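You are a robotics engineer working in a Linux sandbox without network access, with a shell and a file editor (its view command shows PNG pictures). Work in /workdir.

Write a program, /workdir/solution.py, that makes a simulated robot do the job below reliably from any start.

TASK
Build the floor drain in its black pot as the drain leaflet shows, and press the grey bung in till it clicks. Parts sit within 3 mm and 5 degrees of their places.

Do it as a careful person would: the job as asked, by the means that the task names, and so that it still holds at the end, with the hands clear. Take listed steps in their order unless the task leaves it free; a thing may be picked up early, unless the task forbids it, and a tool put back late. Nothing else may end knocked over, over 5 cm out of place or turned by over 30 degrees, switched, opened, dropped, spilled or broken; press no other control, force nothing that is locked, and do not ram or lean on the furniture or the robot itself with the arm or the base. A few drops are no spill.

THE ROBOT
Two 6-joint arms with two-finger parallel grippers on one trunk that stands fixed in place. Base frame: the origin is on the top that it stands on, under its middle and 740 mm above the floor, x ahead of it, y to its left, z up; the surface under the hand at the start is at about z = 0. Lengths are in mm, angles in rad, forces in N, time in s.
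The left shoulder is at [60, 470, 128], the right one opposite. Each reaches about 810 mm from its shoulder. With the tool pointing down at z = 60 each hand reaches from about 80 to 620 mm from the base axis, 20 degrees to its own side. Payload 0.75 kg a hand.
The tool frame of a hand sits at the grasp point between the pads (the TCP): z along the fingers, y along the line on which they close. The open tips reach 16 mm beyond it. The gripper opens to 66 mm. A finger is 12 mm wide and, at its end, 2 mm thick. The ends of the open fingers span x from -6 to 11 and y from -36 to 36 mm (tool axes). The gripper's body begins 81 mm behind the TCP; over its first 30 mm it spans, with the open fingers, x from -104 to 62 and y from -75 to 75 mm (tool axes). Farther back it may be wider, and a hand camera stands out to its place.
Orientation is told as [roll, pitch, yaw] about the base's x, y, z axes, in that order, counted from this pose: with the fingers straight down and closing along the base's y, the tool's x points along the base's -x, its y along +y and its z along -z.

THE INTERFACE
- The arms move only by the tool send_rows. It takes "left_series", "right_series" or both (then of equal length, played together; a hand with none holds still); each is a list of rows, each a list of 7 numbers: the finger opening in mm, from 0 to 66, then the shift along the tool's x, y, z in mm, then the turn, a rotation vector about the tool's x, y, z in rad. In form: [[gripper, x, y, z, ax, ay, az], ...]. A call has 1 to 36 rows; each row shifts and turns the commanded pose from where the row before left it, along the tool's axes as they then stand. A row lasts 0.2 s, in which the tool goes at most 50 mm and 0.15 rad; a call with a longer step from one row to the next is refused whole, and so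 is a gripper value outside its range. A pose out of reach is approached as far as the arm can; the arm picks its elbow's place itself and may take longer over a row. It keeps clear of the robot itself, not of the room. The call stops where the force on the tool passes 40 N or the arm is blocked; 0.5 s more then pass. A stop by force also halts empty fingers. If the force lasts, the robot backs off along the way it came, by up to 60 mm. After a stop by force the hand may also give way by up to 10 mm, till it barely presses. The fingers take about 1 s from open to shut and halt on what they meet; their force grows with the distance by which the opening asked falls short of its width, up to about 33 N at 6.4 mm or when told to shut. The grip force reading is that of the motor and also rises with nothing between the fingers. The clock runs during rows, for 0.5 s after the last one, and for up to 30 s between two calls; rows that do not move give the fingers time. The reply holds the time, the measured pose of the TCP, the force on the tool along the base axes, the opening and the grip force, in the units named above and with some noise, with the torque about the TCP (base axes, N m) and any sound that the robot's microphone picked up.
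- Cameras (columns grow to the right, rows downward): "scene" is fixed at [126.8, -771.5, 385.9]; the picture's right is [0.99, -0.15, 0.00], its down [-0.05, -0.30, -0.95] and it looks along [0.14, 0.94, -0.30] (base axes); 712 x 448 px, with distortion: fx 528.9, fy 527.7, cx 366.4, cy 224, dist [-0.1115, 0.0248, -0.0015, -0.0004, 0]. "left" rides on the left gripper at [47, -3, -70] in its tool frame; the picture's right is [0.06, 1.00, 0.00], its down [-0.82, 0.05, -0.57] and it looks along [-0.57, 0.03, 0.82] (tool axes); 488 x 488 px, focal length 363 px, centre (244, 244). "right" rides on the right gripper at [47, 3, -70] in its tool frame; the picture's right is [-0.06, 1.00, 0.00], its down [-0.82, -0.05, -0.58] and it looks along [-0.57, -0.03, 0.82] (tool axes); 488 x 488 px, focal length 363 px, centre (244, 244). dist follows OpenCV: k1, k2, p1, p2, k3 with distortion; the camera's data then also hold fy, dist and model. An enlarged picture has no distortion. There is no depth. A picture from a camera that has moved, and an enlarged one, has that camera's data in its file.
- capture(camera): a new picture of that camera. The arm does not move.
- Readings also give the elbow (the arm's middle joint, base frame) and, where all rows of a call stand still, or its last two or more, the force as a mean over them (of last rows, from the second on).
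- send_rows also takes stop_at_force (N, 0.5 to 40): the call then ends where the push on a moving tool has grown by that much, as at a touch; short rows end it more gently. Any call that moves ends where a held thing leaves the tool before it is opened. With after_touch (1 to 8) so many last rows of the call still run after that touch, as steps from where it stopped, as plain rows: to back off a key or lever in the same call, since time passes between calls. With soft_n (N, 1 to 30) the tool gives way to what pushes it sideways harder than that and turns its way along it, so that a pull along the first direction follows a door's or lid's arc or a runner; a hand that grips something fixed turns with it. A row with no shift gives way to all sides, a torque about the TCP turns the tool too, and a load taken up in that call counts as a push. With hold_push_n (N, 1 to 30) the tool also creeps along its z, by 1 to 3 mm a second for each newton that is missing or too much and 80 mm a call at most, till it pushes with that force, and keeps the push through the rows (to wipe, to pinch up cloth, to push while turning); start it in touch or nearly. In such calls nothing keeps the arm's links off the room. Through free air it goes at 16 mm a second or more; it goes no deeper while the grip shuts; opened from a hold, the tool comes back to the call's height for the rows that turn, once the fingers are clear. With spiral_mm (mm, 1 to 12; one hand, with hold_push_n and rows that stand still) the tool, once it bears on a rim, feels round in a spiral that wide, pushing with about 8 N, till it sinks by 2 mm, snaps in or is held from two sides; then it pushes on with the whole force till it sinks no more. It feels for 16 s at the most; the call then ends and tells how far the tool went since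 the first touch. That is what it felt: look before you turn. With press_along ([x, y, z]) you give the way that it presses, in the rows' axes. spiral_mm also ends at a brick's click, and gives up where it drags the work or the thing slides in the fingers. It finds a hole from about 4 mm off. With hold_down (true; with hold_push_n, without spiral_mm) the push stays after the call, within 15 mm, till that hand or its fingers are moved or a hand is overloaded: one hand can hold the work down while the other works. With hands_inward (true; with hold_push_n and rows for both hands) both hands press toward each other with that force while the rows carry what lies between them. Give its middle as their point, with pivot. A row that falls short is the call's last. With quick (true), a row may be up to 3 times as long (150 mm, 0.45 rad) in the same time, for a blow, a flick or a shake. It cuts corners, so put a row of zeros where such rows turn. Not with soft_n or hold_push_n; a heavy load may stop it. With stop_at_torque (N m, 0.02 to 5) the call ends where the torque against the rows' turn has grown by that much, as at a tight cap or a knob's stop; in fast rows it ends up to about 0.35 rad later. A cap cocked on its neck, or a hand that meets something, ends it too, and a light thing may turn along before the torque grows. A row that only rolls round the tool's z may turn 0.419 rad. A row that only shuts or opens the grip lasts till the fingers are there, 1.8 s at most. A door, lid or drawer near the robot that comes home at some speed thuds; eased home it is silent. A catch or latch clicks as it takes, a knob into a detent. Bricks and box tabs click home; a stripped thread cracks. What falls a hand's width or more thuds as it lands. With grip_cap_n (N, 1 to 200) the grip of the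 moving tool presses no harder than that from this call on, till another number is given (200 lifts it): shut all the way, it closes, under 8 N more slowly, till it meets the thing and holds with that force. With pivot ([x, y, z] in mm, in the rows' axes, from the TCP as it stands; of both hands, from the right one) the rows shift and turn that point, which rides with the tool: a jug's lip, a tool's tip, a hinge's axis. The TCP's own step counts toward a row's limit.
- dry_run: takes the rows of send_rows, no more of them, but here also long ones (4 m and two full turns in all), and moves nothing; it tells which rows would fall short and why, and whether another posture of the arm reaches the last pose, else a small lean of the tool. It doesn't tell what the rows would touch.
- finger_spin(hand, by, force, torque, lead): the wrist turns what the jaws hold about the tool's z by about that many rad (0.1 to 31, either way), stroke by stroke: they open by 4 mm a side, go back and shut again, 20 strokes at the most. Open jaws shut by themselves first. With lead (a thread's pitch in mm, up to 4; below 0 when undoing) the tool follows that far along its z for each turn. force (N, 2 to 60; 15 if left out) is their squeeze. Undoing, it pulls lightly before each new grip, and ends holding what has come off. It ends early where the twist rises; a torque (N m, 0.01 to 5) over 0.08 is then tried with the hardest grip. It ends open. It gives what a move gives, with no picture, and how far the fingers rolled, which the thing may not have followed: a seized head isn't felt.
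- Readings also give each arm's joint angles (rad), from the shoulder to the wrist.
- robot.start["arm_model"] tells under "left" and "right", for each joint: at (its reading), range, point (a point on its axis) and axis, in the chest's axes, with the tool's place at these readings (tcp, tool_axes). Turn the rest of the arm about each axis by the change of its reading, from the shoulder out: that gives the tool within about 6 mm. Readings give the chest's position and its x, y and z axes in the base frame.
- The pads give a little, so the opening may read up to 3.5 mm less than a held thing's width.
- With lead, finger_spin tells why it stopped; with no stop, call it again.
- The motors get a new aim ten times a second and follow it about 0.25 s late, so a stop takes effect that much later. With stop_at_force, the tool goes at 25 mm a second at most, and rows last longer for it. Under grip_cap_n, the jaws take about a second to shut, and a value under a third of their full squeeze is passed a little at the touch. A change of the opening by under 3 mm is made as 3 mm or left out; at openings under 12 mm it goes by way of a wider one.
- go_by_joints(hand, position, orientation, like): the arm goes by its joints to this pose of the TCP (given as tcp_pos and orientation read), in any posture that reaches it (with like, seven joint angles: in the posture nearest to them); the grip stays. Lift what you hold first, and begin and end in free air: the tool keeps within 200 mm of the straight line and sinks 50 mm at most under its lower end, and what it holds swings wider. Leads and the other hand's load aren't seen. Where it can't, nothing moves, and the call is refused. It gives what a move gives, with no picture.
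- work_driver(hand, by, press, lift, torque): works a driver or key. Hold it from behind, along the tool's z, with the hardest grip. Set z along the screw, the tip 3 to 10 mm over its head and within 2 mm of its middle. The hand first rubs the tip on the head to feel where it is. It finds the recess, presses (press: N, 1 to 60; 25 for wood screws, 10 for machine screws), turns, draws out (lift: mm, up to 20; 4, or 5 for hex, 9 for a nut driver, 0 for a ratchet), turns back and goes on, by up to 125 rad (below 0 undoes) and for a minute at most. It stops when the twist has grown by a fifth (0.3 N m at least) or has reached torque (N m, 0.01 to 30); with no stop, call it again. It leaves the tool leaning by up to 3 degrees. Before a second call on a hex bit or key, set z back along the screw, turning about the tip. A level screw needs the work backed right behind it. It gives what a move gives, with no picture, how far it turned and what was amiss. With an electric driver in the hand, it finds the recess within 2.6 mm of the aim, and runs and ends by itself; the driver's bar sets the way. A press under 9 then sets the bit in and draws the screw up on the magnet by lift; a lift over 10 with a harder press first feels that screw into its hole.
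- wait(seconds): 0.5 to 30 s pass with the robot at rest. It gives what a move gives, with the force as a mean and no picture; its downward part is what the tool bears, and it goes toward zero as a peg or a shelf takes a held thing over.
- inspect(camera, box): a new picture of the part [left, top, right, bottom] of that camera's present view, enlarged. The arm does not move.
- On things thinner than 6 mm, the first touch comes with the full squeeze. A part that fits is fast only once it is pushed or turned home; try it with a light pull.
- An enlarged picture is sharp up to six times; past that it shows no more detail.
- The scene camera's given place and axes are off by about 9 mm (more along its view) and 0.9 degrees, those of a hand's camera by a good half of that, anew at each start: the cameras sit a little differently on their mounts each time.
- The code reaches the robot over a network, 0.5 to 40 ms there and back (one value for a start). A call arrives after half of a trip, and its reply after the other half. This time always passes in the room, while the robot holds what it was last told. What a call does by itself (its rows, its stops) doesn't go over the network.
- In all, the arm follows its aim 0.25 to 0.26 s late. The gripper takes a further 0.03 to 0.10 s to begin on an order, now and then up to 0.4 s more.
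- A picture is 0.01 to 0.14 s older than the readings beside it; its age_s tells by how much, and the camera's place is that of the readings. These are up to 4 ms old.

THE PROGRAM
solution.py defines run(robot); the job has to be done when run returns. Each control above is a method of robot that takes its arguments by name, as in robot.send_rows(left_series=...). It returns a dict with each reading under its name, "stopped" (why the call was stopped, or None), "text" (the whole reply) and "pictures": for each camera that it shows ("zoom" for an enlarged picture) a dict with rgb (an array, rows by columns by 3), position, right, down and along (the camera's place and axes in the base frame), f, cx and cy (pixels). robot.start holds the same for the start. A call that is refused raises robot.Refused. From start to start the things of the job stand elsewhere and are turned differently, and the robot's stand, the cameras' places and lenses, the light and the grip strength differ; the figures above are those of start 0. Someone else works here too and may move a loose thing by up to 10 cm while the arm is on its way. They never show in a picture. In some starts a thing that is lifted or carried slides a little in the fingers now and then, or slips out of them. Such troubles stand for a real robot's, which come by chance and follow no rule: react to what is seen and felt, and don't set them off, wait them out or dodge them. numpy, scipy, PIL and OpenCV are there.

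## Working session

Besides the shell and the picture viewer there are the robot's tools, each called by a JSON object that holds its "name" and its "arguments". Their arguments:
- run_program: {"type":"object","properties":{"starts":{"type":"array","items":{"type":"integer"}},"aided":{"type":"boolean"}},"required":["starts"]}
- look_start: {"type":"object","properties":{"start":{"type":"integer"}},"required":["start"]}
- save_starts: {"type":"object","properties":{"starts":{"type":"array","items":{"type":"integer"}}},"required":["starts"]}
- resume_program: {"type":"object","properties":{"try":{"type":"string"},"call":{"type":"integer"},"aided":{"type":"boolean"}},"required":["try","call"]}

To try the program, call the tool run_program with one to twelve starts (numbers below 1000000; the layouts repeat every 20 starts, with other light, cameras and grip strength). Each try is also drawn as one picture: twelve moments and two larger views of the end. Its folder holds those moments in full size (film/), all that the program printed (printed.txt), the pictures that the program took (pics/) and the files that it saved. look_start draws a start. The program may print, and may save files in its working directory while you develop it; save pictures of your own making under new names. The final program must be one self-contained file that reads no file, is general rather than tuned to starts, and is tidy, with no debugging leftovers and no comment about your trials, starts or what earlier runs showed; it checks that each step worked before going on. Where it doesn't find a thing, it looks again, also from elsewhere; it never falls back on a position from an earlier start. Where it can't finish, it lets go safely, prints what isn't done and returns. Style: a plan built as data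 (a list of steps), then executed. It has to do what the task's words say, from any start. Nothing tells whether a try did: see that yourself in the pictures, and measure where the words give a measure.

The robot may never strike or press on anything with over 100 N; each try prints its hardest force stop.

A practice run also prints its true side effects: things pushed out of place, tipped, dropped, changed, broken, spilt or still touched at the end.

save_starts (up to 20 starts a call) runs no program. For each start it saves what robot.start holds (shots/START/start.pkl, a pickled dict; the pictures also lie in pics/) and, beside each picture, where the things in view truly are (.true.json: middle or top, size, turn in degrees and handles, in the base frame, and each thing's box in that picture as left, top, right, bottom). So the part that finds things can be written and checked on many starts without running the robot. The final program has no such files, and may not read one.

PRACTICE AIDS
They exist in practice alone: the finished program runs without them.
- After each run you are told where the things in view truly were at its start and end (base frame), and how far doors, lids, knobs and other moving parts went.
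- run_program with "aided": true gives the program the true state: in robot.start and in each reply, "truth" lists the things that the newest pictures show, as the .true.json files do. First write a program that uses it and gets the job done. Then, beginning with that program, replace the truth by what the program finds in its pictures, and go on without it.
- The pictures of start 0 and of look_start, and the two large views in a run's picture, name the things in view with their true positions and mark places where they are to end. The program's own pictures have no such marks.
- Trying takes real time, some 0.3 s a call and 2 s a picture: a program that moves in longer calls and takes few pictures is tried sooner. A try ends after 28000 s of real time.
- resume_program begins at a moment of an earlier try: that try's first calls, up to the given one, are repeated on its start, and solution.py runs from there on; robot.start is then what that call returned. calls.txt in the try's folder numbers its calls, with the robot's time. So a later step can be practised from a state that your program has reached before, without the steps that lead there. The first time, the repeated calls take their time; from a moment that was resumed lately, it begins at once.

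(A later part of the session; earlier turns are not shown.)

```bash
cd /workdir && cat mk.sh && ./mk.sh && wc -l solution.py src/*.py && cat src/a_geometry.py src/b_vision.py
```

```text
#!/bin/sh
cd /workdir; cat src/[a-w]_*.py "$@" > solution.py; python -c "import ast;ast.parse(open('solution.py').read())"; wc -l solution.py
1314 solution.py
  1314 solution.py
   248 src/a_geometry.py
   207 src/b_vision.py
   279 src/c_arm.py
    61 src/d_plan.py
   519 src/e_job.py
  2628 total
"""Builds the floor drain in its pot, part by part, under the eyes of the hand cameras.

Every part has an edge model. Fitting it to a picture gives the part's pose, and the same
fits calibrate the arm. Lengths are in mm, angles in rad, poses are 4 x 4 matrices.
"""
from contextlib import suppress
from dataclasses import dataclass, field

import cv2
import numpy as np
from scipy.optimize import least_squares
from scipy.spatial.transform import Rotation

# ---------------------------------------------------------------- poses

UP = np.array([0.0, 0.0, 1.0])
DOWN = np.diag([-1.0, 1.0, -1.0])  # the tool's axes at orientation [0, 0, 0]


def pose(position=(0, 0, 0), axes=None):
    out = np.eye(4)
    out[:3, 3] = position
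    if axes is not None:
        out[:3, :3] = axes
    return out


def turn(vector):
    return cv2.Rodrigues(np.array(vector, float))[0]


def turn_of(axes):
    return Rotation.from_matrix(axes[:3, :3]).as_rotvec()


def spin(angle):
    return pose(axes=turn(UP * angle))


def inverse(a):
    return pose(-a[:3, :3].T @ a[:3, 3], a[:3, :3].T)


def apply(a, points):
    return points @ a[:3, :3].T + a[:3, 3]


def shifted(a, shift):
    return pose(a[:3, 3] + shift, a[:3, :3])


def nudged(a, twist):
    """The pose shifted, and turned about its own origin, along the outer axes."""
    return pose(a[:3, 3] + twist[:3], turn(twist[3:]) @ a[:3, :3])


def gap(a, b):
    """The twist that nudges a into b."""
    return np.r_[b[:3, 3] - a[:3, 3], turn_of(b[:3, :3] @ a[:3, :3].T)]


def length(vector):
    return float(np.linalg.norm(vector))


def unit(vector):
    return vector / (np.linalg.norm(vector, axis=-1, keepdims=True) + 1e-12)


def wrap(angle, period=2 * np.pi):
    return (angle + period / 2) % period - period / 2


def heading(a):
    return float(np.arctan2(a[1, 0], a[0, 0]))


def tilt(a):
    return float(np.arccos(np.clip(a[2, 2], -1, 1)))


def upright(a):
    return pose(a[:3, 3], turn(UP * heading(a)))


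def levelled(a):
    """The pose without its tilt, if that is as small as the error of a fit."""
    return a if tilt(a) > 0.06 else upright(a)


# ---------------------------------------------------------------- edge models

def ring(radius, z, centre=(0, 0)):
    count = int(np.clip(2.2 * radius + 20, 0, 130)) if radius > 5 else 12
    a = (np.arange(count) + 0.5) * 2 * np.pi / count
    points = np.c_[centre[0] + radius * np.cos(a), centre[1] + radius * np.sin(a), np.full(count, z)]
    return points, np.c_[-np.sin(a), np.cos(a), 0 * a]


def line(a, b, spacing=3.0):
    a, b = np.array(a, float), np.array(b, float)
    count = max(3, int(length(b - a) / spacing))
    share = (np.arange(count)[:, None] + 0.5) / count
    return a + share * (b - a), np.tile(unit(b - a), (count, 1))


def join(curves):
    return np.vstack([c[0] for c in curves]), np.vstack([c[1] for c in curves])


def square(half, z):
    corners = [(half, half, z), (-half, half, z), (-half, -half, z), (half, -half, z)]
    return join([line(corners[i - 1], corners[i]) for i in range(4)])


@dataclass
class Solid:
    """An upright tube; its bore and its outside are each round or square."""
    bore: float
    outside: float
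    bottom: float
    top: float
    square_bore: bool = False
    square_outside: bool = False
    centre: tuple = (0.0, 0.0)

    def hides(self, points, eye, skin=0.35):
        rays = eye - points
        rays[np.abs(rays) < 1e-9] = 1e-9
        flat, start = rays[:, :2], points[:, :2] - self.centre
        a, b = ((z - points[:, 2]) / rays[:, 2] for z in (self.bottom + skin, self.top - skin))
        enter, leave = np.maximum(np.minimum(a, b), 0), np.minimum(np.maximum(a, b), 1)
        reach = self.outside - skin
        if self.square_outside:
            a, b = (-reach - start) / flat, (reach - start) / flat
            enter = np.maximum(enter, np.minimum(a, b).max(1))
            leave = np.minimum(leave, np.maximum(a, b).min(1))
        else:
            aa, bb = (flat * flat).sum(1), (flat * start).sum(1)
            root = np.sqrt(np.maximum(bb * bb - aa * ((start * start).sum(1) - reach ** 2), 0))
            enter, leave = np.maximum(enter, (-bb - root) / aa), np.minimum(leave, (root - bb) / aa)
        norm = np.inf if self.square_bore else 2
        widest = np.maximum(*(np.linalg.norm(start + t[:, None] * flat, norm, axis=1) for t in (enter, leave)))
        return (leave > enter) & ((widest > self.bore + skin) | (self.bore == 0))


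@dataclass
class Shape:
    """A part's edges and solids, with z up from the middle of its foot."""
    curves: list
    solids: list
    barrels: list = field(default_factory=list)  # (start, end, radius): their outlines count as edges
    period: float = 0.0  # the turn about z after which its body looks the same; 0 if round
    gamma: float = 0.7  # the tone curve in which its edges show best: low for dark parts

    def __post_init__(self):
        self.points, self.tangents = join(self.curves)
        self.radius = max(s.outside for s in self.solids)
        self.height = max(s.top for s in self.solids)

    def hides(self, points, eye):
        return np.any([s.hides(points, eye) for s in self.solids], axis=0)

    def heights(self, place):
        return apply(place, self.points)[:, 2]

    def turned(self, step):
        """Poses that turn it about its axis, as far as that changes the look of its body."""
        return [spin(angle) for angle in np.arange(0, self.period or step, step)]

    def tipped(self, angle, count):
        """Poses that tip it about its middle, toward `count` sides."""
        middle = pose(UP * self.height / 2)
        return [middle @ pose(axes=turn((angle * np.cos(a), angle * np.sin(a), 0))) @ inverse(middle)
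                for a in np.arange(count) * 2 * np.pi / count]

    def edges_from(self, eye):
        curves = [(self.points, self.tangents)]
        for start, end, radius in self.barrels:
            start, end = np.array(start, float), np.array(end, float)
            axis = unit(end - start)
            out = (eye - start) - axis * (axis @ (eye - start))
            if length(out) > 1.05 * radius:
                cos = radius / length(out)
                for side in (-1, 1):
                    rim = radius * (cos * unit(out) + side * np.sqrt(1 - cos ** 2) * np.cross(axis, unit(out)))
                    curves.append(line(start + rim, end + rim, 2.0))
        points, tangents = join(curves)
        seen = ~self.hides(points, eye)
        return points[seen], tangents[seen]


def barrel(radius, bottom, top):
    return (0, 0, bottom), (0, 0, top), radius


def outlet_end():
    a = np.linspace(-1.2, 1.2, 21)
    return np.c_[92 + 0 * a, 19 * np.sin(a), 25 + 19 * np.cos(a)], np.c_[0 * a, np.cos(a), -np.sin(a)]


CORNERS = [(1, 1), (1, -1), (-1, 1), (-1, -1)]
GRATE_HOLES = [ring(size, 4, (radius * np.cos(a), radius * np.sin(a)))
               for size, radius, count in ((4.2, 33, 16), (4.5, 47, 20))
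               for a in np.arange(count) * 2 * np.pi / count]

SHAPES = {
    "pot": Shape(
        [ring(54, 0), ring(54, 44), ring(49, 44), ring(49, 58), ring(47.5, 60), ring(43.9, 60),
         ring(43.9, 5), ring(28.5, 8), ring(25.7, 8), outlet_end()],
        [Solid(43.9, 54, 0, 44), Solid(43.9, 49, 0, 58), Solid(43.9, 47.5, 0, 60), Solid(0, 54, 0, 5)],
        [barrel(54, 0, 44), ((54, 0, 25), (92, 0, 25), 19)]),
    "cup": Shape(
        [ring(24, 0), ring(24, 45), ring(21.4, 45), ring(21.4, 3.3)],
        [Solid(21.4, 24, 0, 45), Solid(0, 24, 0, 3.3)], [barrel(24, 0, 45)], gamma=1.6),
    "collar": Shape(
        [ring(53.5, 0), ring(53.5, 16), ring(50.9, 16), ring(49.4, 14.5), ring(49.4, 1.5)],
        [Solid(49.4, 53.5, 1.5, 14.5), Solid(50.9, 53.5, 0, 16)], [barrel(53.5, 0, 16)]),
    "frame": Shape(
        [square(62, 14.4), square(62, 36), square(59.1, 36), square(59.1, 18.4), ring(35.9, 18.4),
         ring(35.9, 14.4), ring(57.5, 0)]
        + [line((47.3 * a, 47.3 * b, 31.8), end) for a, b in CORNERS
           for end in ((47.3 * a, 59 * b, 31.8), (59 * a, 47.3 * b, 31.8))],
        [Solid(59.1, 62, 14.4, 36, True, True), Solid(35.9, 62, 14.4, 18.4, False, True), Solid(54, 57.5, 0, 15)]
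        + [Solid(0, 6, 18, 31.8, True, True, (53.3 * a, 53.3 * b)) for a, b in CORNERS],
        period=np.pi / 2, gamma=1.3),
    "tube": Shape(
        [ring(17, 0), ring(42, 46), ring(42, 49), ring(27.5, 49), ring(27.5, 59), ring(25, 59), ring(24, 57.9),
         ring(24, 39), ring(14, 39)],
        [Solid(14, 17, 0, 39), Solid(24, 42, 46, 49), Solid(24, 27.5, 39, 57.9), Solid(25, 27.5, 39, 59),
         Solid(24, 35, 40, 47), Solid(14, 27.5, 36, 39)], [barrel(17, 0, 36)], gamma=1.3),
    "basket": Shape(
        [ring(23.5, 0.8), ring(23.5, 14), ring(21, 14), ring(21, 3), ring(4.5, 17), ring(4.5, 3)],
        [Solid(21, 23.5, 0, 14), Solid(0, 23.5, 0, 3), Solid(0, 4.5, 0, 17)],
        [barrel(23.5, 1, 14), barrel(4.5, 3, 17)], gamma=1.0),
    "grate": Shape(
        [square(58.5, 0), square(58.5, 4), ring(24, 4), ring(24, 16), ring(20.4, 16), ring(19.4, 15),
         ring(19.4, 0)] + GRATE_HOLES,
        [Solid(19.4, 58.5, 0, 4, False, True), Solid(19.4, 24, 0, 15), Solid(20.4, 24, 0, 16)],
        period=np.pi / 2, gamma=2.0),
    "bung": Shape(
        [ring(19, 2), ring(24, 10), ring(24, 11.7), ring(8, 13), ring(8, 28.5), ring(6.5, 30)],
        [Solid(0, 19, 0, 10), Solid(0, 24, 10, 11.7), Solid(0, 22.8, 10, 13), Solid(0, 8, 0, 28.5),
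         Solid(0, 6.5, 0, 30)],
        [barrel(8, 13, 28.5)]),
}

POT_OUTLET = Shape([outlet_end()], SHAPES["pot"].solids, SHAPES["pot"].barrels[1:])

# ---------------------------------------------------------------- fitting models to pictures

class Tones:
    """A picture under one tone curve, with the direction and strength of its edges."""

    def __init__(self, rgb, gamma):
        toned = 255 * (rgb.astype(np.float32) / 255) ** gamma
        self.smooth = cv2.GaussianBlur(2 * toned - toned.mean(2, keepdims=True), (0, 0), 0.7)  # hues count double
        smoother = cv2.GaussianBlur(self.smooth, (0, 0), 0.6)
        dx, dy = (cv2.Sobel(smoother, -1, *order, scale=0.125) for order in ((1, 0), (0, 1)))
        self.lean = np.dstack([(dx * dx - dy * dy).sum(2), 2 * (dx * dy).sum(2)])
        self.strength = np.sqrt(np.linalg.norm(self.lean, axis=2))
        self.noise = max(float(np.median(self.strength)), 0.4)

    def ridges(self):
        """Thin edges as doubled-angle vectors."""
        angle = 0.5 * np.arctan2(self.lean[..., 1], self.lean[..., 0])
        x, y = np.meshgrid(*(np.arange(n, dtype=np.float32) for n in angle.shape[::-1]))
        weight = np.clip(self.strength / self.noise / 3 - 0.5, 0, 1)
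        for side in (-1, 1):
            weight *= self.strength >= cv2.remap(self.strength, x + side * np.cos(angle), y + side * np.sin(angle),
                                                 cv2.INTER_LINEAR)
        return (unit(self.lean) * weight[..., None]).astype(np.float32)

    def nearest_edges(self, pixels, normals, window):
        """For each point the offset to an edge along its normal, and that edge's weight."""
        steps = np.arange(-window - 1, window + 1.01, 0.5)
        along = np.c_[-normals[:, 1], normals[:, 0]]
        profile = 0
        for side in (-2, -1, 0, 1, 2):
            spots = (pixels + side * along)[:, None] + steps[:, None] * normals[:, None]
            spots = spots.astype(np.float32)
            profile = profile + cv2.remap(self.smooth, spots[..., 0], spots[..., 1], cv2.INTER_LINEAR,
                                          borderMode=cv2.BORDER_REPLICATE) / 5
        slope = np.linalg.norm(profile[:, 2:] - profile[:, :-2], axis=2)
        left, mid, right, steps = slope[:, :-2], slope[:, 1:-1], slope[:, 2:], steps[2:-2]
        peaks = (mid >= right) & (mid > left) & (mid > 2.2 * self.noise)
        worth = peaks * np.minimum(mid, 16 * self.noise) * np.exp(-(steps / window) ** 2)
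        best = np.arange(len(pixels)), worth.argmax(1)
        left, mid, right = left[best], mid[best], right[best]
        between = np.clip(0.25 * (left - right) / np.minimum(left - 2 * mid + right, -1e-6), -0.5, 0.5)
        return steps[best[1]] + between, (worth[best] > 0) * np.minimum(mid / (9 * self.noise), 1)


class View:
    """One picture without distortion. Poses that are fitted to it are in the camera's frame."""

    def __init__(self, picture):
        self.rgb = picture["rgb"]
        self.focal = picture["f"]
        self.middle = np.array([picture["cx"], picture["cy"]]) - 0.5
        self.size = np.array(self.rgb.shape[1::-1])
        self.free = np.ones(self.rgb.shape[:2], np.uint8)  # 0 where the fingers are
        self.tones = {}
        self.ridges = self.toned(Shape.gamma).ridges()
        self.fields = {}
        self.angles = self.camera = None  # the arm's joints and the camera's pose, set by the arm

    def toned(self, gamma):
        if gamma not in self.tones:
            self.tones[gamma] = Tones(self.rgb, gamma)
        return self.tones[gamma]

    def project(self, points):
        return points[..., :2] / np.maximum(points[..., 2:], 1.0) * self.focal + self.middle

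    def block(self, corners):
        """Leaves out what a convex body in front of the camera covers."""
        hull = cv2.convexHull(np.round(self.project(corners)).astype(np.int32))
        cv2.fillConvexPoly(self.free, hull, 0)
        cv2.polylines(self.free, [hull], True, 0, 9)
        self.fields.clear()

    def shows(self, pixels):
        inside = np.all((pixels > 2) & (pixels < self.size - 3), axis=-1)
        spots = np.clip(pixels + 0.5, 0, self.size - 1).astype(int)
        return inside & (self.free[spots[..., 1], spots[..., 0]] > 0)

    def normals(self, points, tangents):
        along = unit(self.project(points + 0.01 * tangents) - self.project(points))
        return np.c_[along[:, 1], -along[:, 0]]

    def field(self, blur):
        """The picture's edges, spread by `blur` pixels."""
        blur = max(0.75, round(4 * blur) / 4) if blur < 2 else round(blur)
        if blur not in self.fields:
            spread = 2.5 * blur * cv2.GaussianBlur(self.ridges * self.free[..., None], (0, 0), blur)
            self.fields[blur] = spread / np.maximum(np.linalg.norm(spread, axis=2, keepdims=True), 1)
        return self.fields[blur]

    def edges(self, shape, place, cover=()):
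        """The model's edge points and tangents that are in sight, in the model's frame."""
        eye = inverse(place)[:3, 3]
        points, tangents = shape.edges_from(eye)
        here = apply(place, points)
        edge_on = abs(unit(eye)[2]) + shape.height / shape.radius / 2 < 0.4  # then a flat part matches any line
        seen = self.shows(self.project(here)) & (here[:, 2] > 20) & (not edge_on)
        for other, other_place in cover:
            back = inverse(other_place)
            seen &= ~other.hides(apply(back, here), back[:3, 3])
        return points[seen], tangents[seen]

    def sweep(self, shape, place, shifts, blur, cover=(), most=250):
        """How well the model's edges meet the picture's, for each shift of `place`."""
        points, tangents = self.edges(shape, place, cover)
        if len(points) < 15:
            return np.zeros(len(shifts))
        pick = np.linspace(0, len(points) - 1, min(most, len(points))).astype(int)
        points = apply(place, points[pick])
        nx, ny = self.normals(points, tangents[pick] @ place[:3, :3].T).T
        wanted = np.c_[nx * nx - ny * ny, 2 * nx * ny].astype(np.float32)
        pixels = self.project((points[None] + shifts[:, None]).astype(np.float32)).astype(np.float32)
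        found = cv2.remap(self.field(blur), pixels[..., 0], pixels[..., 1], cv2.INTER_LINEAR)
        return np.einsum("spk,pk->s", found, wanted) / len(points)

    def surface(self, points):
        """Brightness, warmth, greenness and roughness along a row of points."""
        pixels = self.project(points)
        column, row = np.round(pixels[self.shows(pixels)]).astype(int).T
        if len(row) < 2:
            return np.full(4, np.inf)
        samples = self.rgb[row, column].astype(float)
        red, green, blue = np.median(samples, axis=0) + 1
        return np.array([(red + green + blue) / 3, np.log(red / blue), np.log(green / np.sqrt(red * blue)),
                         np.abs(np.diff(np.log(samples.sum(1) + 30))).mean()])

    def refine(self, shape, place, prior, slack, cover=(), windows=(4, 3, 2.5, 2, 2)):
        """Pulls the model onto the edges. `slack` (mm, rad) is how far it may be from `prior`."""
        stiffness = np.diag(np.repeat([slack[0] ** -2.0, slack[1] ** -2.0], 3))
        fit = Fit(place, 0.0, 0)
        for window in windows:
            points, tangents = self.edges(shape, place, cover)
            if len(points) < 15:
                return Fit(place, 0.0, 0)
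            here = apply(place, points)
            pixels, normals = self.project(here), self.normals(here, tangents @ place[:3, :3].T)
            offsets, weights = self.toned(shape.gamma).nearest_edges(pixels, normals, window)
            goals = pixels + offsets[:, None] * normals
            for _ in range(3):
                here = apply(place, points)
                misses = ((goals - self.project(here)) * normals).sum(1)
                pull = np.c_[normals, -(normals * here[:, :2]).sum(1) / here[:, 2]] * self.focal / here[:, 2:]
                slopes = np.c_[pull, np.cross(here - place[:3, 3], pull)]
                trust = weights / (1 + (misses / max(0.5, window / 4)) ** 2) ** 2
                certainty = slopes.T @ (slopes * trust[:, None])
                urge = slopes.T @ (trust * misses) + stiffness @ gap(place, prior)
                place = nudged(place, np.linalg.solve(certainty + stiffness, urge))
            met = np.minimum(2 * weights, 1) * np.exp(-(misses / 0.9) ** 2)
            fit = Fit(place, float(met.mean()), len(points))
        return fit

    def track(self, shape, guess, reach, slack, cover=(), turns=(0.0,), tilted=0.0):
        """The best fit within about `reach` mm of the guess, trying these turns and tilts up to `tilted`."""
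        middle = apply(guess, UP * shape.height / 2)
        across = unit(np.cross(middle, (0, 1, 0)))
        axes = np.array([across, np.cross(unit(middle), across), unit(middle)])
        pixel = max(middle[2], 60) / self.focal
        step = max(reach / 9, 1.2 * pixel)
        grid = np.arange(-reach, reach + step / 2, step)
        deep = np.linspace(-reach, reach, max(3, len(grid) // 3) | 1)
        shifts = np.stack(np.meshgrid(grid, grid, deep), -1).reshape(-1, 3) @ axes
        starts = []
        for angle in turns:
            for tip in [np.eye(4)] + (shape.tipped(tilted, 6) + shape.tipped(tilted / 2, 4) if tilted else []):
                start = guess @ spin(angle) @ tip
                scores = self.sweep(shape, start, shifts, 0.7 * step / pixel, cover)
                starts += [(scores[i], shifted(start, shifts[i])) for i in peaks_of(scores, shifts, 2.5 * step, 2)]
        starts.sort(key=lambda s: -s[0])

        def pulled(start, window):
            prior = nudged(guess, np.r_[0, 0, 0, guess[:3, 2] * (gap(guess, start)[3:] @ guess[:3, 2])])
            return self.refine(shape, start, prior, slack, cover, (window, 3, 2.5, 2, 2))

        wide = np.clip(1.5 * step / pixel, 3, 8)
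        best = max((pulled(start, wide) for start in [s[1] for s in starts[:4]] + [guess]), key=merit)
        # Rings that lie close together can catch a fit one ring off, so shake it.
        for _ in range(3 if best.score > 0.28 else 0):
            sizes = 3 * pixel * np.array([[1], [1], [middle[2] / shape.radius]])
            hops = [shifted(best.place, way * hop) for hop in axes * sizes for way in (-1, 1)]
            hops += [best.place @ tip for tip in shape.tipped(min(slack[1], 0.07), 4) if slack[1] > 0.02]
            rival = max((pulled(hop, 4) for hop in hops), key=merit)
            if merit(rival) < merit(best) + 0.015 * best.count:
                break
            best = rival
        return best


@dataclass
class Fit:
    place: np.ndarray
    score: float  # the share of the model's edge points in sight that lie on an edge
    count: int


def merit(fit):
    """Points on an edge count for a fit and the others against it, so hiding the model doesn't pay."""
    return (fit.score - 0.4) * fit.count if fit.count else -np.inf


def peaks_of(scores, spots, apart, most):
    scores, found = scores.copy(), []
    while len(found) < most and scores.max() > -np.inf:
        found.append(int(scores.argmax()))
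        scores[np.linalg.norm(spots - spots[found[-1]], axis=1) < apart] = -np.inf
    return found
```

```bash
cd /workdir && cat src/c_arm.py src/d_plan.py
```

```text
# ---------------------------------------------------------------- the arms

JOINTS = (0, 1, 3, 4, 5, 6)  # the readings hold seven angles, of which one is a filler
MARGINS = np.array([0.1, 0.1, 0.35, 0.1, 0.08, 0.3])  # kept from the ends of each joint's range
STIFFNESS = np.array([270, 270, 380, 200, 200, 200])  # N m per rad
ERROR_SPREAD = [0.03, 0.015, 0.015, 0.05, 0.05, 0.05, 3.5, 3.5, 7, 0.008, 0.008, 0.008]  # of Arm.errors
CAMERA_SLANT = 0.61
OPEN = 66.0


class Trouble(Exception):
    """Something has not gone as planned."""


class Chain:
    """An arm's kinematics as the robot describes them."""

    def __init__(self, model, chest):
        self.zero = np.array(model["at"])[list(JOINTS)]
        self.limits = np.array(model["range"])[list(JOINTS)]
        self.axes = unit(np.array(model["axis"])[list(JOINTS)]) @ chest[:3, :3].T
        self.points = apply(chest, np.array(model["point"])[list(JOINTS)])
        self.tool = chest @ pose(model["tcp"], Rotation.from_matrix(np.array(model["tool_axes"]).T).as_matrix())

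    def forward(self, angles):
        """The tool's pose and the twist that each joint gives it."""
        moved, axes, points = np.eye(4), [], []
        for axis, point, angle in zip(self.axes, self.points, angles - self.zero):
            axes.append(moved[:3, :3] @ axis)
            points.append(apply(moved, point))
            rotation = turn(axis * angle)
            moved = moved @ pose(point - rotation @ point, rotation)
        tool = moved @ self.tool
        return tool, np.c_[np.cross(axes, tool[:3, 3] - points), axes].T

    def solve(self, goal, angles):
        """The joint angles for the pose, and whether they reach it."""
        for _ in range(20):
            tool, slopes = self.forward(angles)
            miss = gap(tool, goal)
            if length(miss[:3]) < 0.01 and length(miss[3:]) < 5e-5:
                return angles, True
            step = np.linalg.lstsq(slopes, miss, rcond=None)[0]
            angles = angles + step / max(1, np.abs(step).max() / 0.3)
        return angles, False

    def room(self, angles):
        return float(np.min([angles - self.limits[:, 0] - MARGINS, self.limits[:, 1] - angles - MARGINS]))


FINGER_OUTLINE = [((7.2, -0.1, 16), (-0.5, -0.1, 16), 1.0), ((-2.1, 0.05, 14.3), (-21.9, 5.6, -40), 2.9),
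                  ((8.6, 2.1, 15.1), (13.0, 11.8, -7.2), 1.5)]
OPEN_FINGERS = Shape([line(*((np.array([a, b]) + (0, OPEN / 2, 0)) * (1, side, 1)), spacing)
                      for side in (-1, 1) for a, b, spacing in FINGER_OUTLINE],
                     [Solid(OPEN / 2, OPEN / 2, 0, 16)])  # a tube without a wall: it hides nothing
FINGER = np.array([(8.4, -0.1, 16), (-1.5, -0.1, 16), (8.4, 1.7, 16), (-1.5, 1.7, 16), (-22, 5.6, -40),
                   (20.5, 6, -45), (20.5, 28.5, -45), (-22, 28.5, -40)])
KNUCKLE = np.array([(x, y, z) for x in (-30, 31) for y in (2, 60) for z in (-51, -62)])


class Arm:
    """One arm with its camera. `hand` is the true pose of the fingers, as far as it is known."""

    def __init__(self, robot, side):
        self.robot, self.side = robot, side
        start = robot.start
        self.chain = Chain(start["arm_model"][side], pose(start["chest position"], np.array(start["chest axes"]).T))
        self.shoulder = self.chain.points[1]
        self.sounds = ""
        self.read(start)
        self.aim, self.anchored = self.angles, False  # the commanded pose in joint angles; is it known exactly?
        self.bias = np.zeros(6)  # what load and wear add to each joint's lead
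        self.opening = OPEN
        self.mount = inverse(self.chain.forward(self.angles)[0]) @ camera_pose(start["pictures"][side])
        self.errors = np.zeros(12)  # joint offsets, then the twist of the camera on its mount
        self.fingers = inverse(self.mount)  # the hand's pose in the camera's frame
        self.finger_fits = []

    # ------------------------------------------------ where it is

    def read(self, reply):
        self.reply = reply
        axes = Rotation.from_euler("xyz", reply[self.side + "_orientation"]).as_matrix() @ DOWN
        joints = np.array(reply[self.side + "_joint angles"])[list(JOINTS)]
        self.angles = self.chain.solve(pose(reply[self.side + "_tcp_pos"], axes), joints)[0]
        self.width = reply[self.side + "_gripper_width"]
        self.sounds += str(reply.get("heard", ""))

    def call(self, control, **arguments):
        """Runs a control that moves the arm, and raises Trouble if it is refused, stopped or falls short."""
        try:
            self.read(control(**arguments))
            problem = self.reply["stopped"] or ("hand out of reach" in self.reply["text"] and "the arm fell short")
        except self.robot.Refused as refusal:
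            problem = f"a move was refused ({refusal})"
        if problem:
            self.aim, self.anchored = self.angles + self.dead_band(self.angles)[0], False
            raise Trouble(problem)

    def camera_at(self, angles, errors=None):
        errors = self.errors if errors is None else errors
        return self.chain.forward(angles + errors[:6])[0] @ self.mount @ nudged(np.eye(4), errors[6:])

    def hand_at(self, angles):
        return self.camera_at(angles) @ self.fingers

    @property
    def hand(self):
        return self.hand_at(self.angles)

    def solve(self, hand, near=None):
        """The joint angles that bring the hand there, and how far they keep from their limits."""
        tool = hand @ inverse(self.mount @ nudged(np.eye(4), self.errors[6:]) @ self.fingers)
        if near is None:
            swing = self.azimuth(hand[:3, 3])
            roll = wrap(heading(hand[:3, :3] @ DOWN) - swing)
            near = np.array([swing, 0.4, 1.2, 0, 1.5, roll])
            near[[0, 5]] *= np.sign(self.chain.axes[[0, 5], 2])
        angles, reached = self.chain.solve(tool, near + self.errors[:6])
        angles = angles - self.errors[:6]
        return angles, self.chain.room(angles) if reached else -1.0

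    def azimuth(self, point):
        return float(np.arctan2(point[1] - self.shoulder[1], point[0] - self.shoulder[0]))

    # ------------------------------------------------ seeing

    def look(self):
        reply = self.robot.capture(camera=self.side)
        self.sounds += str(reply.get("heard", ""))
        picture = reply["pictures"][self.side]
        view = View(picture)
        view.angles = self.chain.solve(camera_pose(picture) @ inverse(self.mount), self.angles)[0]
        if self.opening == OPEN and len(self.finger_fits) < 5:
            self.find_fingers(view)
        view.camera = self.camera_at(view.angles)
        for solid in (FINGER, KNUCKLE):
            for side in (-1, 1):
                view.block(apply(self.fingers, (solid + (0, self.width / 2, 0)) * (1, side, 1)))
        return view

    def find_fingers(self, view):
        fit = view.track(OPEN_FINGERS, inverse(self.mount), 17, (8, 0.006))
        if fit.score > 0.7:
            self.finger_fits.append(gap(inverse(self.mount), fit.place))
            self.fingers = nudged(inverse(self.mount), np.median(self.finger_fits, axis=0))

    def gaze(self, point, distance, slant, azimuth, up=0.0):
        """The hand's pose that sees the point `slant` off the vertical and `up` above the picture's middle."""
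        axes = hand_axes(azimuth, slant + up - CAMERA_SLANT)
        camera = pose(axes=axes) @ inverse(self.fingers)
        return pose(point - distance * camera[:3, :3] @ (0, -np.sin(up), np.cos(up)) - camera[:3, 3], axes)

    # ------------------------------------------------ moving

    def dead_band(self, angles):
        """Friction lets a joint rest anywhere near its aim: the middle and half width of that lead."""
        lever = abs(self.chain.forward(angles)[1][2, 1]) / 500
        return (self.bias + np.array([0, -23.5 * lever, -6.5, 0, 1.5, 0]) / 1000,
                np.array([2.8, 8 + 12 * lever, 8, 3, 5, 4]) / 1000)

    def rows(self, aims):
        poses = [self.chain.forward(aim)[0] for aim in [self.aim, *aims]]
        steps = [inverse(a) @ b for a, b in zip(poses, poses[1:])]
        return [[self.opening, *step[:3, 3].tolist(), *turn_of(step).tolist()] for step in steps]

    def send(self, aims, rest=0, **options):
        """Plays one row for each aim, then `rest` rows that stand still."""
        rows = self.rows(aims) + [[self.opening, 0, 0, 0, 0, 0, 0]] * rest
        for first in range(0, len(rows), 36):
            self.call(self.robot.send_rows, **{self.side + "_series": rows[first:first + 36]}, **options)
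        self.aim = aims[-1] if len(aims) else self.aim

    def ramp(self, aim, count, **options):
        self.send(np.linspace(self.aim, aim, count + 1)[1:], rest=1, **options)

    def anchor(self):
        """Names the commanded pose outright, since a stop leaves it only roughly known. For free air."""
        if self.anchored:
            return
        self.aim, self.anchored = self.angles + self.dead_band(self.angles)[0], True
        tool = self.chain.forward(self.aim)[0]
        self.call(self.robot.go_by_joints, hand=self.side, position=tool[:3, 3].tolist(),
                  orientation=Rotation.from_matrix(tool[:3, :3] @ DOWN).as_euler("xyz").tolist(),
                  like=self.reply[self.side + "_joint angles"])

    def path(self, first, goal, count):
        """Joint angles along a straight line from `first` to the pose, closer together near its ends."""
        start, last = self.hand_at(first), self.solve(goal)[0]
        path = [first]
        for share in np.linspace(0, 1, count + 1)[1:]:
            share -= 0.3 * np.sin(2 * np.pi * share) / (2 * np.pi)
            near = first + share * (last - first)
            spot = start[:3, 3] + share * (goal - start)[:3, 3]
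            path.append(self.solve(pose(spot, self.hand_at(near)[:3, :3]), near)[0])
        return path

    def can_follow(self, goals):
        """Asks the robot whether the arm would get through these poses, clear of the robot's own body."""
        path = [self.angles]
        for goal in goals:
            path += self.path(path[-1], goal, 6)[1:]
        rows = self.rows([angles + self.dead_band(angles)[0] for angles in path[1:]])
        try:
            return "fall short" not in self.robot.dry_run(**{self.side + "_series": rows})["text"]
        except self.robot.Refused:
            return False

    def move(self, goal, pace=25.0, learn=True, **options):
        """Goes straight to the pose, `pace` mm a row, with each joint aimed across its dead band."""
        count = max(length((goal - self.hand)[:3, 3]) / pace, np.abs(self.solve(goal)[0] - self.angles).max() / 0.07)
        path, aims = self.path(self.angles, goal, int(1.3 * count) + 2), []
        for before, angles in zip(path, path[1:]):
            middle, band = self.dead_band(angles)
            aims.append(angles + middle + band * np.clip((angles - before) / 0.001, -1, 1))
        self.send(aims, rest=1, **options)
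        if self.anchored and learn:
            driven = np.abs(path[-1] - path[-2]) > 0.002
            self.bias += np.where(driven, 0.5, 0.1) * (path[-1] - self.angles)

    def wrist_steps(self, point, shift, yaw=0.0):
        """The turns of the wrist's joints that shift `point` of the hand sideways."""
        tool, slopes = self.chain.forward(self.angles + self.errors[:6])
        slopes[:3] += np.cross(slopes[3:].T, apply(self.hand, point) - tool[:3, 3]).T
        return np.r_[0, 0, 0, np.linalg.solve(slopes[[0, 1, 5], 3:], np.r_[shift, yaw])]

    def settle(self, goal, point, sideways=0.7, upward=1.8):
        """Creeps in till `point` of the hand is where the goal has it. The wrist does the finest part."""
        for _ in range(7):
            hand = self.hand
            miss = gap(shifted(hand, hand[:3, :3] @ point), shifted(goal, goal[:3, :3] @ point))
            rough = length(miss[:2]) > 2.5 or abs(miss[2]) > upward or length(miss[3:5]) > 0.02
            if not rough and length(miss[:2]) < sideways and abs(miss[5]) < 0.005:
                break
            if rough:
                steps = self.solve(goal, self.angles)[0] - self.angles
            else:
                steps = self.wrist_steps(point, miss[:2], miss[5])
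            steps[np.abs(steps) < 0.0015] = 0
            middle, band = self.dead_band(self.angles)
            lead, edge = self.aim - self.angles, middle + 0.7 * np.sign(steps) * band
            lead = np.where((edge - lead) * steps > 0, edge, lead)
            self.send([self.angles + lead + 0.7 * steps], rest=1)

    def sink(self, depth):
        """Lowers or raises the hand by the shoulder alone: so it hardly strays, even where it is held up."""
        middle, band = self.dead_band(self.angles)
        lever = self.chain.forward(self.angles)[1][2, 1]
        aim = self.aim.copy()
        aim[1] = self.angles[1] + middle[1] - band[1] * np.sign(depth / lever) - depth / lever
        self.ramp(aim, 6)

    def rub(self, point, shift, radii, wiggle=0.0):
        """Shifts `point` of the hand sideways and takes it round a level circle or spiral, by the wrist."""
        band, middle = self.dead_band(self.angles)[1], self.aim + self.wrist_steps(point, shift)
        steps = [self.wrist_steps(point, radius * np.array([np.cos(a), np.sin(a)]), wiggle * np.sin(1.7 * a))
                 for a, radius in zip(np.arange(len(radii)) * np.pi / 5, radii)]
        leads = [band * np.clip((b - a) / 0.001, -1, 1) for a, b in zip([0 * band] + steps, steps)]
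        self.send([middle + step + lead for step, lead in zip(steps, leads)] + [middle], rest=1)

    def push(self, force):
        """Presses straight down with about this force, and with none to the sides."""
        slopes = self.chain.forward(self.angles)[1]
        self.ramp(self.angles + self.dead_band(self.angles)[0] - force * slopes[2] / 1000 / STIFFNESS, 4)

    def set_fingers(self, opening, force=200):
        self.opening = float(opening)
        self.send([], rest=4, grip_cap_n=force)


def camera_pose(picture):
    axes = np.array([picture["right"], picture["down"], picture["along"]]).T
    return pose(picture["position"], Rotation.from_matrix(axes).as_matrix())


def hand_axes(azimuth, lean=0.0):
    """Fingers down, the camera looking toward `azimuth`, the tips leaning that way by `lean`."""
    return turn(UP * azimuth) @ turn((0, -lean, 0)) @ DOWN


# ---------------------------------------------------------------- the plan

@dataclass(frozen=True)
class Step:
    """One part to fit. Heights are those of its foot, except `tips`."""
    part: str
    base: str  # the part that it is lined up with
    seat: float  # above the pot's foot, when home
    entry: float  # above the seat, where it can first touch
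    tips: float  # height of the fingertips on the part
    width: float  # between the fingers
    play: float  # how much wider they open
    squeeze: float = 200
    wall: float = 0.0  # how far from its axis the pinched wall is; 0 if it is held across its axis
    short: float = 0.0  # above the seat, where the fingers can go no deeper
    wiggle: float = 0.0  # how far it is turned to and fro to find a square opening
    snaps: bool = False

    def fills(self, opening):
        return max(self.width - 4.5, 1.0) < opening < self.width + 3


PLAN = [
    Step("cup", "pot", seat=5.6, entry=3.0, tips=33, width=48, play=8, squeeze=24),
    Step("collar", "pot", seat=44.0, entry=16.0, tips=5.5, width=4.1, play=12, wall=51.5, short=11.5),
    Step("frame", "pot", seat=45.6, entry=14.4, tips=22, width=2.9, play=12, wall=60.5),
    Step("tube", "frame", seat=18.0, entry=6.0, tips=51.5, width=55, play=11),
    Step("basket", "tube", seat=56.8, entry=20.0, tips=7, width=9, play=10, squeeze=24),
    Step("grate", "frame", seat=78.2, entry=4.2, tips=6.5, width=48, play=12, wiggle=0.014),
    Step("bung", "grate", seat=84.2, entry=10.0, tips=15, width=16, play=12, snaps=True),
]
ATTEMPTS = 7

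# For each part a ring on its upper side (radius, z), and the bounds of what View.surface finds there.
SURFACES = {
    "pot": ((45.7, 60), (0, -0.3, -0.2, 0), (135, 0.4, 0.19, 1)),
    "cup": ((22.7, 45), (20, -3, -0.3, 0), (256, -0.3, 0.3, 1)),
    "collar": ((52.2, 16), (0, -0.4, -0.3, 0), (115, 0.45, 0.3, 1)),
    "frame": ((45, 18.4), (35, -0.3, -0.2, 0), (256, 0.4, 0.17, 1)),
    "tube": ((35, 49), (105, -0.3, -0.2, 0), (256, 0.4, 0.17, 1)),
    "basket": ((22.2, 14), (20, 0.4, -0.4, 0), (256, 4, 0.28, 1)),
    "grate": ((26.5, 4), (25, -0.3, -0.2, 0), (256, 0.4, 0.19, 1)),
    "bung": ((16, 13), (25, -0.28, -0.2, 0), (200, 0.3, 0.14, 0.11)),
}
BOARD = 10.0  # height of the board's top
TIPS = np.array([3.3, 0.0, 16.0])  # midway between the fingertips, in the hand's frame
WRIST = np.array([0.0, 0.0, -200.0])  # likewise; straight moves lock up where it is over the shoulder
PARKING = (230, 380, 250)  # for the left hand; the right one mirrors these
LOOKOUTS = [(260, 20), (150, 190), (380, 200), (230, 340), (130, 50), (400, 70), (400, 340), (90, 300)]
# Views of the pot that calibrate an arm: distance, slant, and turn from the line to the shoulder.
STATIONS = [(260, 0.6, 0), (260, 0.7, -0.5), (210, 0.6, -0.9), (200, 0.85, -0.3), (210, 0.45, 0), (200, 0.85, 0.4),
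            (210, 0.6, 0.9)]
SWINGS = (0, 0.5, -0.5, 1.0, -1.0)  # turns of a view, tried in this order till the arm gets there
LEANS = (0, 0.15, 0.3, 0.45, -0.3, 0.6, -0.45, -0.6)  # of the hand on a part, likewise
BIG = ["frame", "grate", "tube"]  # looked for first, since their rings could pass for smaller parts
TILTS = {"cup": 0.38, "collar": 0.18}  # how far these may lean where they lie over the board's edge
TRUNK = join([ring(50, z) for z in (60, 150, 300, 450)])[0]
BODY = np.array([(x, y, -81) for x in (-104, -50, 0, 62) for y in (-75, 0, 75)]
                + [(x, y, -58) for x in (35, 80) for y in (-25, 25)])  # the gripper's body and its camera
```

```bash
cd /workdir && sed -n 1,270p src/e_job.py
```

```text
# ---------------------------------------------------------------- the job

class Job:
    def __init__(self, robot):
        self.arms = [Arm(robot, side) for side in ("left", "right")]
        self.places = {}  # each part's pose, as last seen
        self.built = ["pot"]
        self.sightings = []  # (arm, joint angles, the pot's pose in the camera's frame, whether its outlet showed)
        self.active = None  # the arm at work
        self.held = None  # the pose of the part in its hand
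        self.taken_from = None
        self.clicked = False

    # ------------------------------------------------ getting about

    def use(self, arm):
        """Parks the other arm, so that this one has the room."""
        if self.active not in (None, arm):
            self.park(self.active)
        self.active = arm

    def park(self, arm):
        spot = np.array(PARKING) * (1, np.sign(arm.shoulder[1]), 1)
        self.travel(arm, pose(spot, hand_axes(arm.azimuth(spot))))

    def ceiling(self, names=None):
        return max([BOARD + 60] + [SHAPES[name].heights(place).max() for name, place in self.others(None, names)])

    def route(self, arm, goal, load=None):
        """Up, across and down, so that the fingertips and the part that they hold clear all the others."""
        def lowest(hand):
            return SHAPES[load].heights(hand @ self.held).min() if load else apply(hand, TIPS)[2]

        return [shifted(p, UP * max(0, self.ceiling() + 16 - lowest(p))) for p in (arm.hand, goal)] + [goal]

    def travel(self, arm, goal, load=None):
        up, across, down = self.route(arm, goal, load)
        pace = 18 if load else 28
        if up[2, 3] > arm.hand[2, 3] + 3:
            arm.move(up, 0.6 * pace)
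        arm.anchor()
        arm.move(across, pace)
        if across[2, 3] > down[2, 3] + 1:
            arm.move(down, pace)

    def gets_to(self, arm, goal):
        """Is the way to the pose open to the arm, with a little to spare toward the trunk?"""
        if arm.solve(goal)[1] <= 0 or length((apply(goal, WRIST) - arm.shoulder)[:2]) < 115:
            return False
        self.use(arm)
        return arm.can_follow(self.route(arm, goal) + [shifted(goal, -12 * unit(goal[:3, 3] * (1, 1, 0)))])

    def view_of(self, arm, point, distance, slant, azimuth, up=0.0, swings=(0,)):
        """Looks at the point from as near to that slant and azimuth as the arm gets, or returns None."""
        for swing in swings:
            for extra in (0, 0.12, 0.24, 0.36, 0.48):
                goal = arm.gaze(point, distance, slant + extra, azimuth + swing, up)
                if self.gets_to(arm, goal):
                    self.travel(arm, goal)
                    return arm.look()
        return None

    # ------------------------------------------------ finding things

    def track(self, view, name, guess, reach, slack, cover=(), **options):
        """Like View.track, with poses in the base frame and `cover` as (name, pose) pairs."""
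        back = inverse(view.camera)
        fit = view.track(SHAPES[name], back @ guess, reach, slack,
                         [(SHAPES[other], back @ place) for other, place in cover], **options)
        fit.place = view.camera @ fit.place
        return fit

    def others(self, name, names=None):
        return [(other, place) for other, place in self.places.items()
                if other != name and (names is None or other in names)]

    def believable(self, view, name, fit, score=0.54, share=0.55):
        """Do the edges and the surface agree, and is this share of the part in sight?"""
        shape, seen = SHAPES[name], inverse(view.camera) @ fit.place
        spots, low, high = SURFACES[name]
        surface = view.surface(apply(seen, ring(*spots)[0]))
        enough = fit.count > share * len(shape.edges_from(inverse(seen)[:3, 3])[0])
        return fit.score > score and enough and np.all((low <= surface) & (surface < high))

    def candidates(self, view, name, tiles, attitudes, heights, step):
        """The likeliest poses of the part, in any of these attitudes, on tiles that are 15 steps wide."""
        shape, back = SHAPES[name], inverse(view.camera)
        grid = step * np.arange(-7, 8)
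        shifts = np.stack(np.meshgrid(grid, grid, heights), -1).reshape(-1, 3)
        found = []
        for attitude in attitudes:
            rise = -shape.heights(attitude).min()
            for x, y in tiles:
                start = shifted(attitude, (x, y, rise))
                points = apply(back @ shifted(start, UP * np.mean(heights)), shape.points[::10])
                middle = points.mean(0)
                if middle[2] > 100 and length(middle) < 620 and view.shows(view.project(points)).mean() > 0.4:
                    scores = view.sweep(shape, back @ start, shifts @ back[:3, :3].T,
                                        0.6 * step * view.focal / middle[2], most=120)
                    found.append((scores.max(), shifted(start, shifts[scores.argmax()])))
        scores, spots = np.array([f[0] for f in found]), np.array([f[1][:3, 3] for f in found])
        return [found[index][1] for index in peaks_of(scores, spots, 25, 7)] if found else []

    def search(self, view, name, heights=(BOARD,)):
        """Looks all over the picture for the part, standing by itself."""
        shape = SHAPES[name]
        tiles = [(x, y) for x in range(10, 600, 60) for y in range(-450, 480, 60)]
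        for guess in self.candidates(view, name, tiles, shape.turned(0.1), heights, 4.0):
            if all(length((guess - place)[:2, 3]) > 0.6 * (shape.radius + SHAPES[other].radius)
                   for other, place in self.others(name, self.built + BIG)):
                fit = self.track(view, name, guess, 12, (10, 0.12), tilted=TILTS.get(name, 0))
                if self.believable(view, name, fit, score=0.5) and -25 < fit.place[2, 3] < 45:
                    return fit.place
        return None

    def search_fallen(self, view, name, around):
        """Looks near that point for the part, leaning or toppled, on the board or on the drain."""
        shape = SHAPES[name]
        tiles = [around[:2] + (x, y) for x in (-80, 0, 80) for y in (-80, 0, 80)]
        attitudes = [tip @ turning for angle in np.arange(0, 1.3, 0.22) for turning in shape.turned(0.27)
                     for tip in shape.tipped(angle, 1 + int(24 * np.sin(angle)))]
        heights = np.linspace(BOARD, self.ceiling(self.built), 3)
        fits = [self.track(view, name, guess, 12, (15, 0.3), self.others(name, self.built),
                           turns=(-0.1, 0, 0.1) if shape.period else (0,), tilted=0.12)
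                for guess in self.candidates(view, name, tiles, attitudes, heights, 5.5)]
        fits = [fit for fit in fits if self.believable(view, name, fit)]
        return max(fits, key=merit).place if fits else None

    def lookouts(self, arms, count=None):
        for arm in arms:
            for x, y in LOOKOUTS[:count]:
                point = np.array([x, y * np.sign(arm.shoulder[1]), BOARD])
                view = self.view_of(arm, point, 360, 0.35, arm.azimuth(point))
                if view:
                    yield view

    def survey(self, arms, names, count=None):
        """Goes from lookout to lookout till all these parts are found."""
        for view in self.lookouts(arms, count):
            for name in names:
                if name not in self.places:
                    self.confirm(name, self.search(view, name))
            if all(name in self.places for name in names):
                break

    def confirm(self, name, place):
        """A closer look from elsewhere tells a part from its picture on the leaflet. Notes it if it is one."""
        if place is None:
            return False
        middle = apply(place, UP * SHAPES[name].height / 2)
        view = self.view_of(self.active, middle, 260, 0.4, self.active.azimuth(middle), 0.1, (0.4, -0.4))
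        if view:
            fit = self.track(view, name, place, 14, (10, 0.12), self.others(name), tilted=TILTS.get(name, 0))
            if self.believable(view, name, fit):
                self.places[name] = fit.place
        return name in self.places

    # ------------------------------------------------ calibration

    def calibrate(self, arm):
        for view in self.lookouts([arm]):
            pot = self.search(view, "pot", BOARD + np.arange(-24, 25, 12))
            if pot is not None:
                break
        else:
            raise Trouble("the pot was not found")
        self.places.setdefault("pot", pot)
        self.add_sighting(arm, view, pot)
        missed = []
        for distance, slant, swing in STATIONS:
            middle = self.places["pot"][:3, 3] + 30 * UP
            view = self.view_of(arm, middle, distance, slant, arm.azimuth(middle) + swing)
            if view and not self.sight_pot(arm, view, 0.62):
                missed.append(view)
        for view in missed:
            self.sight_pot(arm, view, 0.54)
        outlets = [outlet for seer, _, _, outlet in self.sightings if seer is arm]
        if len(outlets) < 4 or not any(outlets):
            raise Trouble("the pot was seen too badly to calibrate the arm")

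    def sight_pot(self, arm, view, score):
        view.camera = arm.camera_at(view.angles)
        fit = self.track(view, "pot", self.places["pot"], 16, (15, 0.08))
        if fit.score > score:
            self.add_sighting(arm, view, fit.place)
        return fit.score > score

    def add_sighting(self, arm, view, pot):
        """Solves anew for both arms' errors and the pot's place and direction, so that all sightings agree."""
        turned = [inverse(view.camera) @ pot @ spin(angle) for angle in np.arange(0, 2 * np.pi, 0.015)]
        scores = [view.sweep(POT_OUTLET, place, np.zeros((1, 3)), 1.75)[0] for place in turned]
        self.sightings.append((arm, view.angles, turned[int(np.argmax(scores))], max(scores) > 0.4))
        spread = np.r_[ERROR_SPREAD, ERROR_SPREAD, 50, 50, 2, 5, 5]
        first = np.r_[self.arms[0].errors, self.arms[1].errors, 0, 0, 0, self.places["pot"][:2, 0]]
        origin = np.r_[self.places["pot"][:2, 3], BOARD]

        def misses(values):
            out = [values / spread]
            for seer, angles, place, outlet in self.sightings:
                seen = seer.camera_at(angles, values[:24].reshape(2, 12)[self.arms.index(seer)]) @ place
                out += [(apply(seen, 40 * UP) - 40 * UP - origin - values[24:27]) / 0.5, seen[:2, 2] / 0.004,
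                        outlet * (seen[:2, 0] - values[27:]) / 0.012]
            return np.concatenate(out)

        values = least_squares(misses, first, loss="soft_l1", f_scale=2, x_scale=spread, max_nfev=30).x
        self.arms[0].errors, self.arms[1].errors = values[:12], values[12:24]
        self.places["pot"] = pose(origin + values[24:27]) @ spin(np.arctan2(values[28], values[27]))

    def prepare(self):
        for arm in self.arms:
            self.park(arm)
        for arm in reversed(self.arms):
            self.calibrate(arm)
        with suppress(Trouble):  # what is not found now is looked for again when its turn comes
            self.survey(self.arms, BIG + [step.part for step in PLAN if step.part not in BIG], 4)

    # ------------------------------------------------ choosing how to hold a part

    def grip(self, step, side, lean):
        """The hand's pose in the part's frame."""
        axes = hand_axes(0, lean)
        return pose(np.array([0, side * step.wall, step.tips + 5 * abs(np.sin(lean))]) - axes @ TIPS, axes)

    def turnings(self, name):
        """The turns about its axis that make no difference to the part."""
        return [spin(angle) for angle in np.arange(0, 2 * np.pi - 0.01, SHAPES[name].period or np.pi / 9)]

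    def clearance(self, hand, opening, name):
        """How near the hand comes to other things, sideways, when it comes down there."""
        fingers = [(FINGER[3] + share * (corner - FINGER[3]) + (0, opening / 2, 0)) * (1, side, 1)
                   for corner in FINGER[4:] for share in (0, 0.3, 0.6, 1) for side in (-1, 1)]
        ours = apply(hand, np.vstack([fingers, BODY]))
        theirs = np.vstack([TRUNK] + [apply(place, SHAPES[other].points[::2]) for other, place in self.others(name)])
        apart = np.linalg.norm(ours[:, None, :2] - theirs[None, :, :2], axis=2)
        return apart[ours[:, None, 2] < theirs[None, :, 2] + 5].min(initial=99)

    def posture_cost(self, step, arm, hand):
        """Grows with the wrist's roll and near the joints' limits, there and at the height of the carry."""
        above = shifted(hand, UP * (self.ceiling() + 18 + step.tips - apply(hand, TIPS)[2]))
        (angles, room), (_, room_above) = arm.solve(hand), arm.solve(above)
        return 0.3 * angles[5] ** 2 + 4 * max(0, 0.3 - room_above) if min(room, room_above) > 0 else np.inf

    def best_seat(self, step, arm, grip):
        """Of the ways to turn the part in its seat, the easiest for the arm: (cost, pose)."""
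        seats = [self.seat(step) @ turning for turning in self.turnings(step.part)]
        costs = [self.posture_cost(step, arm, seat @ grip) for seat in seats]
        return min(costs), seats[int(np.argmin(costs))]

    def options(self, step, arm, grip):
        """The ways to take the part with this arm and grip: (cost, arm, the hand's pose in the part's frame)."""
        seat_cost = self.best_seat(step, arm, grip)[0]
        for turning in self.turnings(step.part) if seat_cost < np.inf else []:
            hand = levelled(self.places[step.part]) @ turning @ grip
            slant = np.pi - tilt(hand)
            cost = self.posture_cost(step, arm, hand) if slant < 0.7 else np.inf
            if cost < np.inf and apply(hand, BODY)[:, 2].min() > BOARD + 10:
                crowding = max(0, 15 - self.clearance(hand, step.width + step.play, step.part))
                yield seat_cost + cost + crowding / 3 + 3 * slant ** 2 - hand[2, 3] / 50, arm, turning @ grip

    def choose(self, step):
        """The arm and the grip that serve best both to take the part and to fit it."""
        for lean in LEANS:
            options = [option for arm in self.arms for side in ((-1, 1) if step.wall else (0,))
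                       for option in self.options(step, arm, self.grip(step, side, lean))]
            for _, arm, grip in sorted(options, key=lambda option: option[0]):
                hand = levelled(self.places[step.part]) @ grip
                if self.gets_to(arm, shifted(hand, -35 * hand[:3, 2])) and self.gets_to(arm, hand):
                    return arm, grip
```

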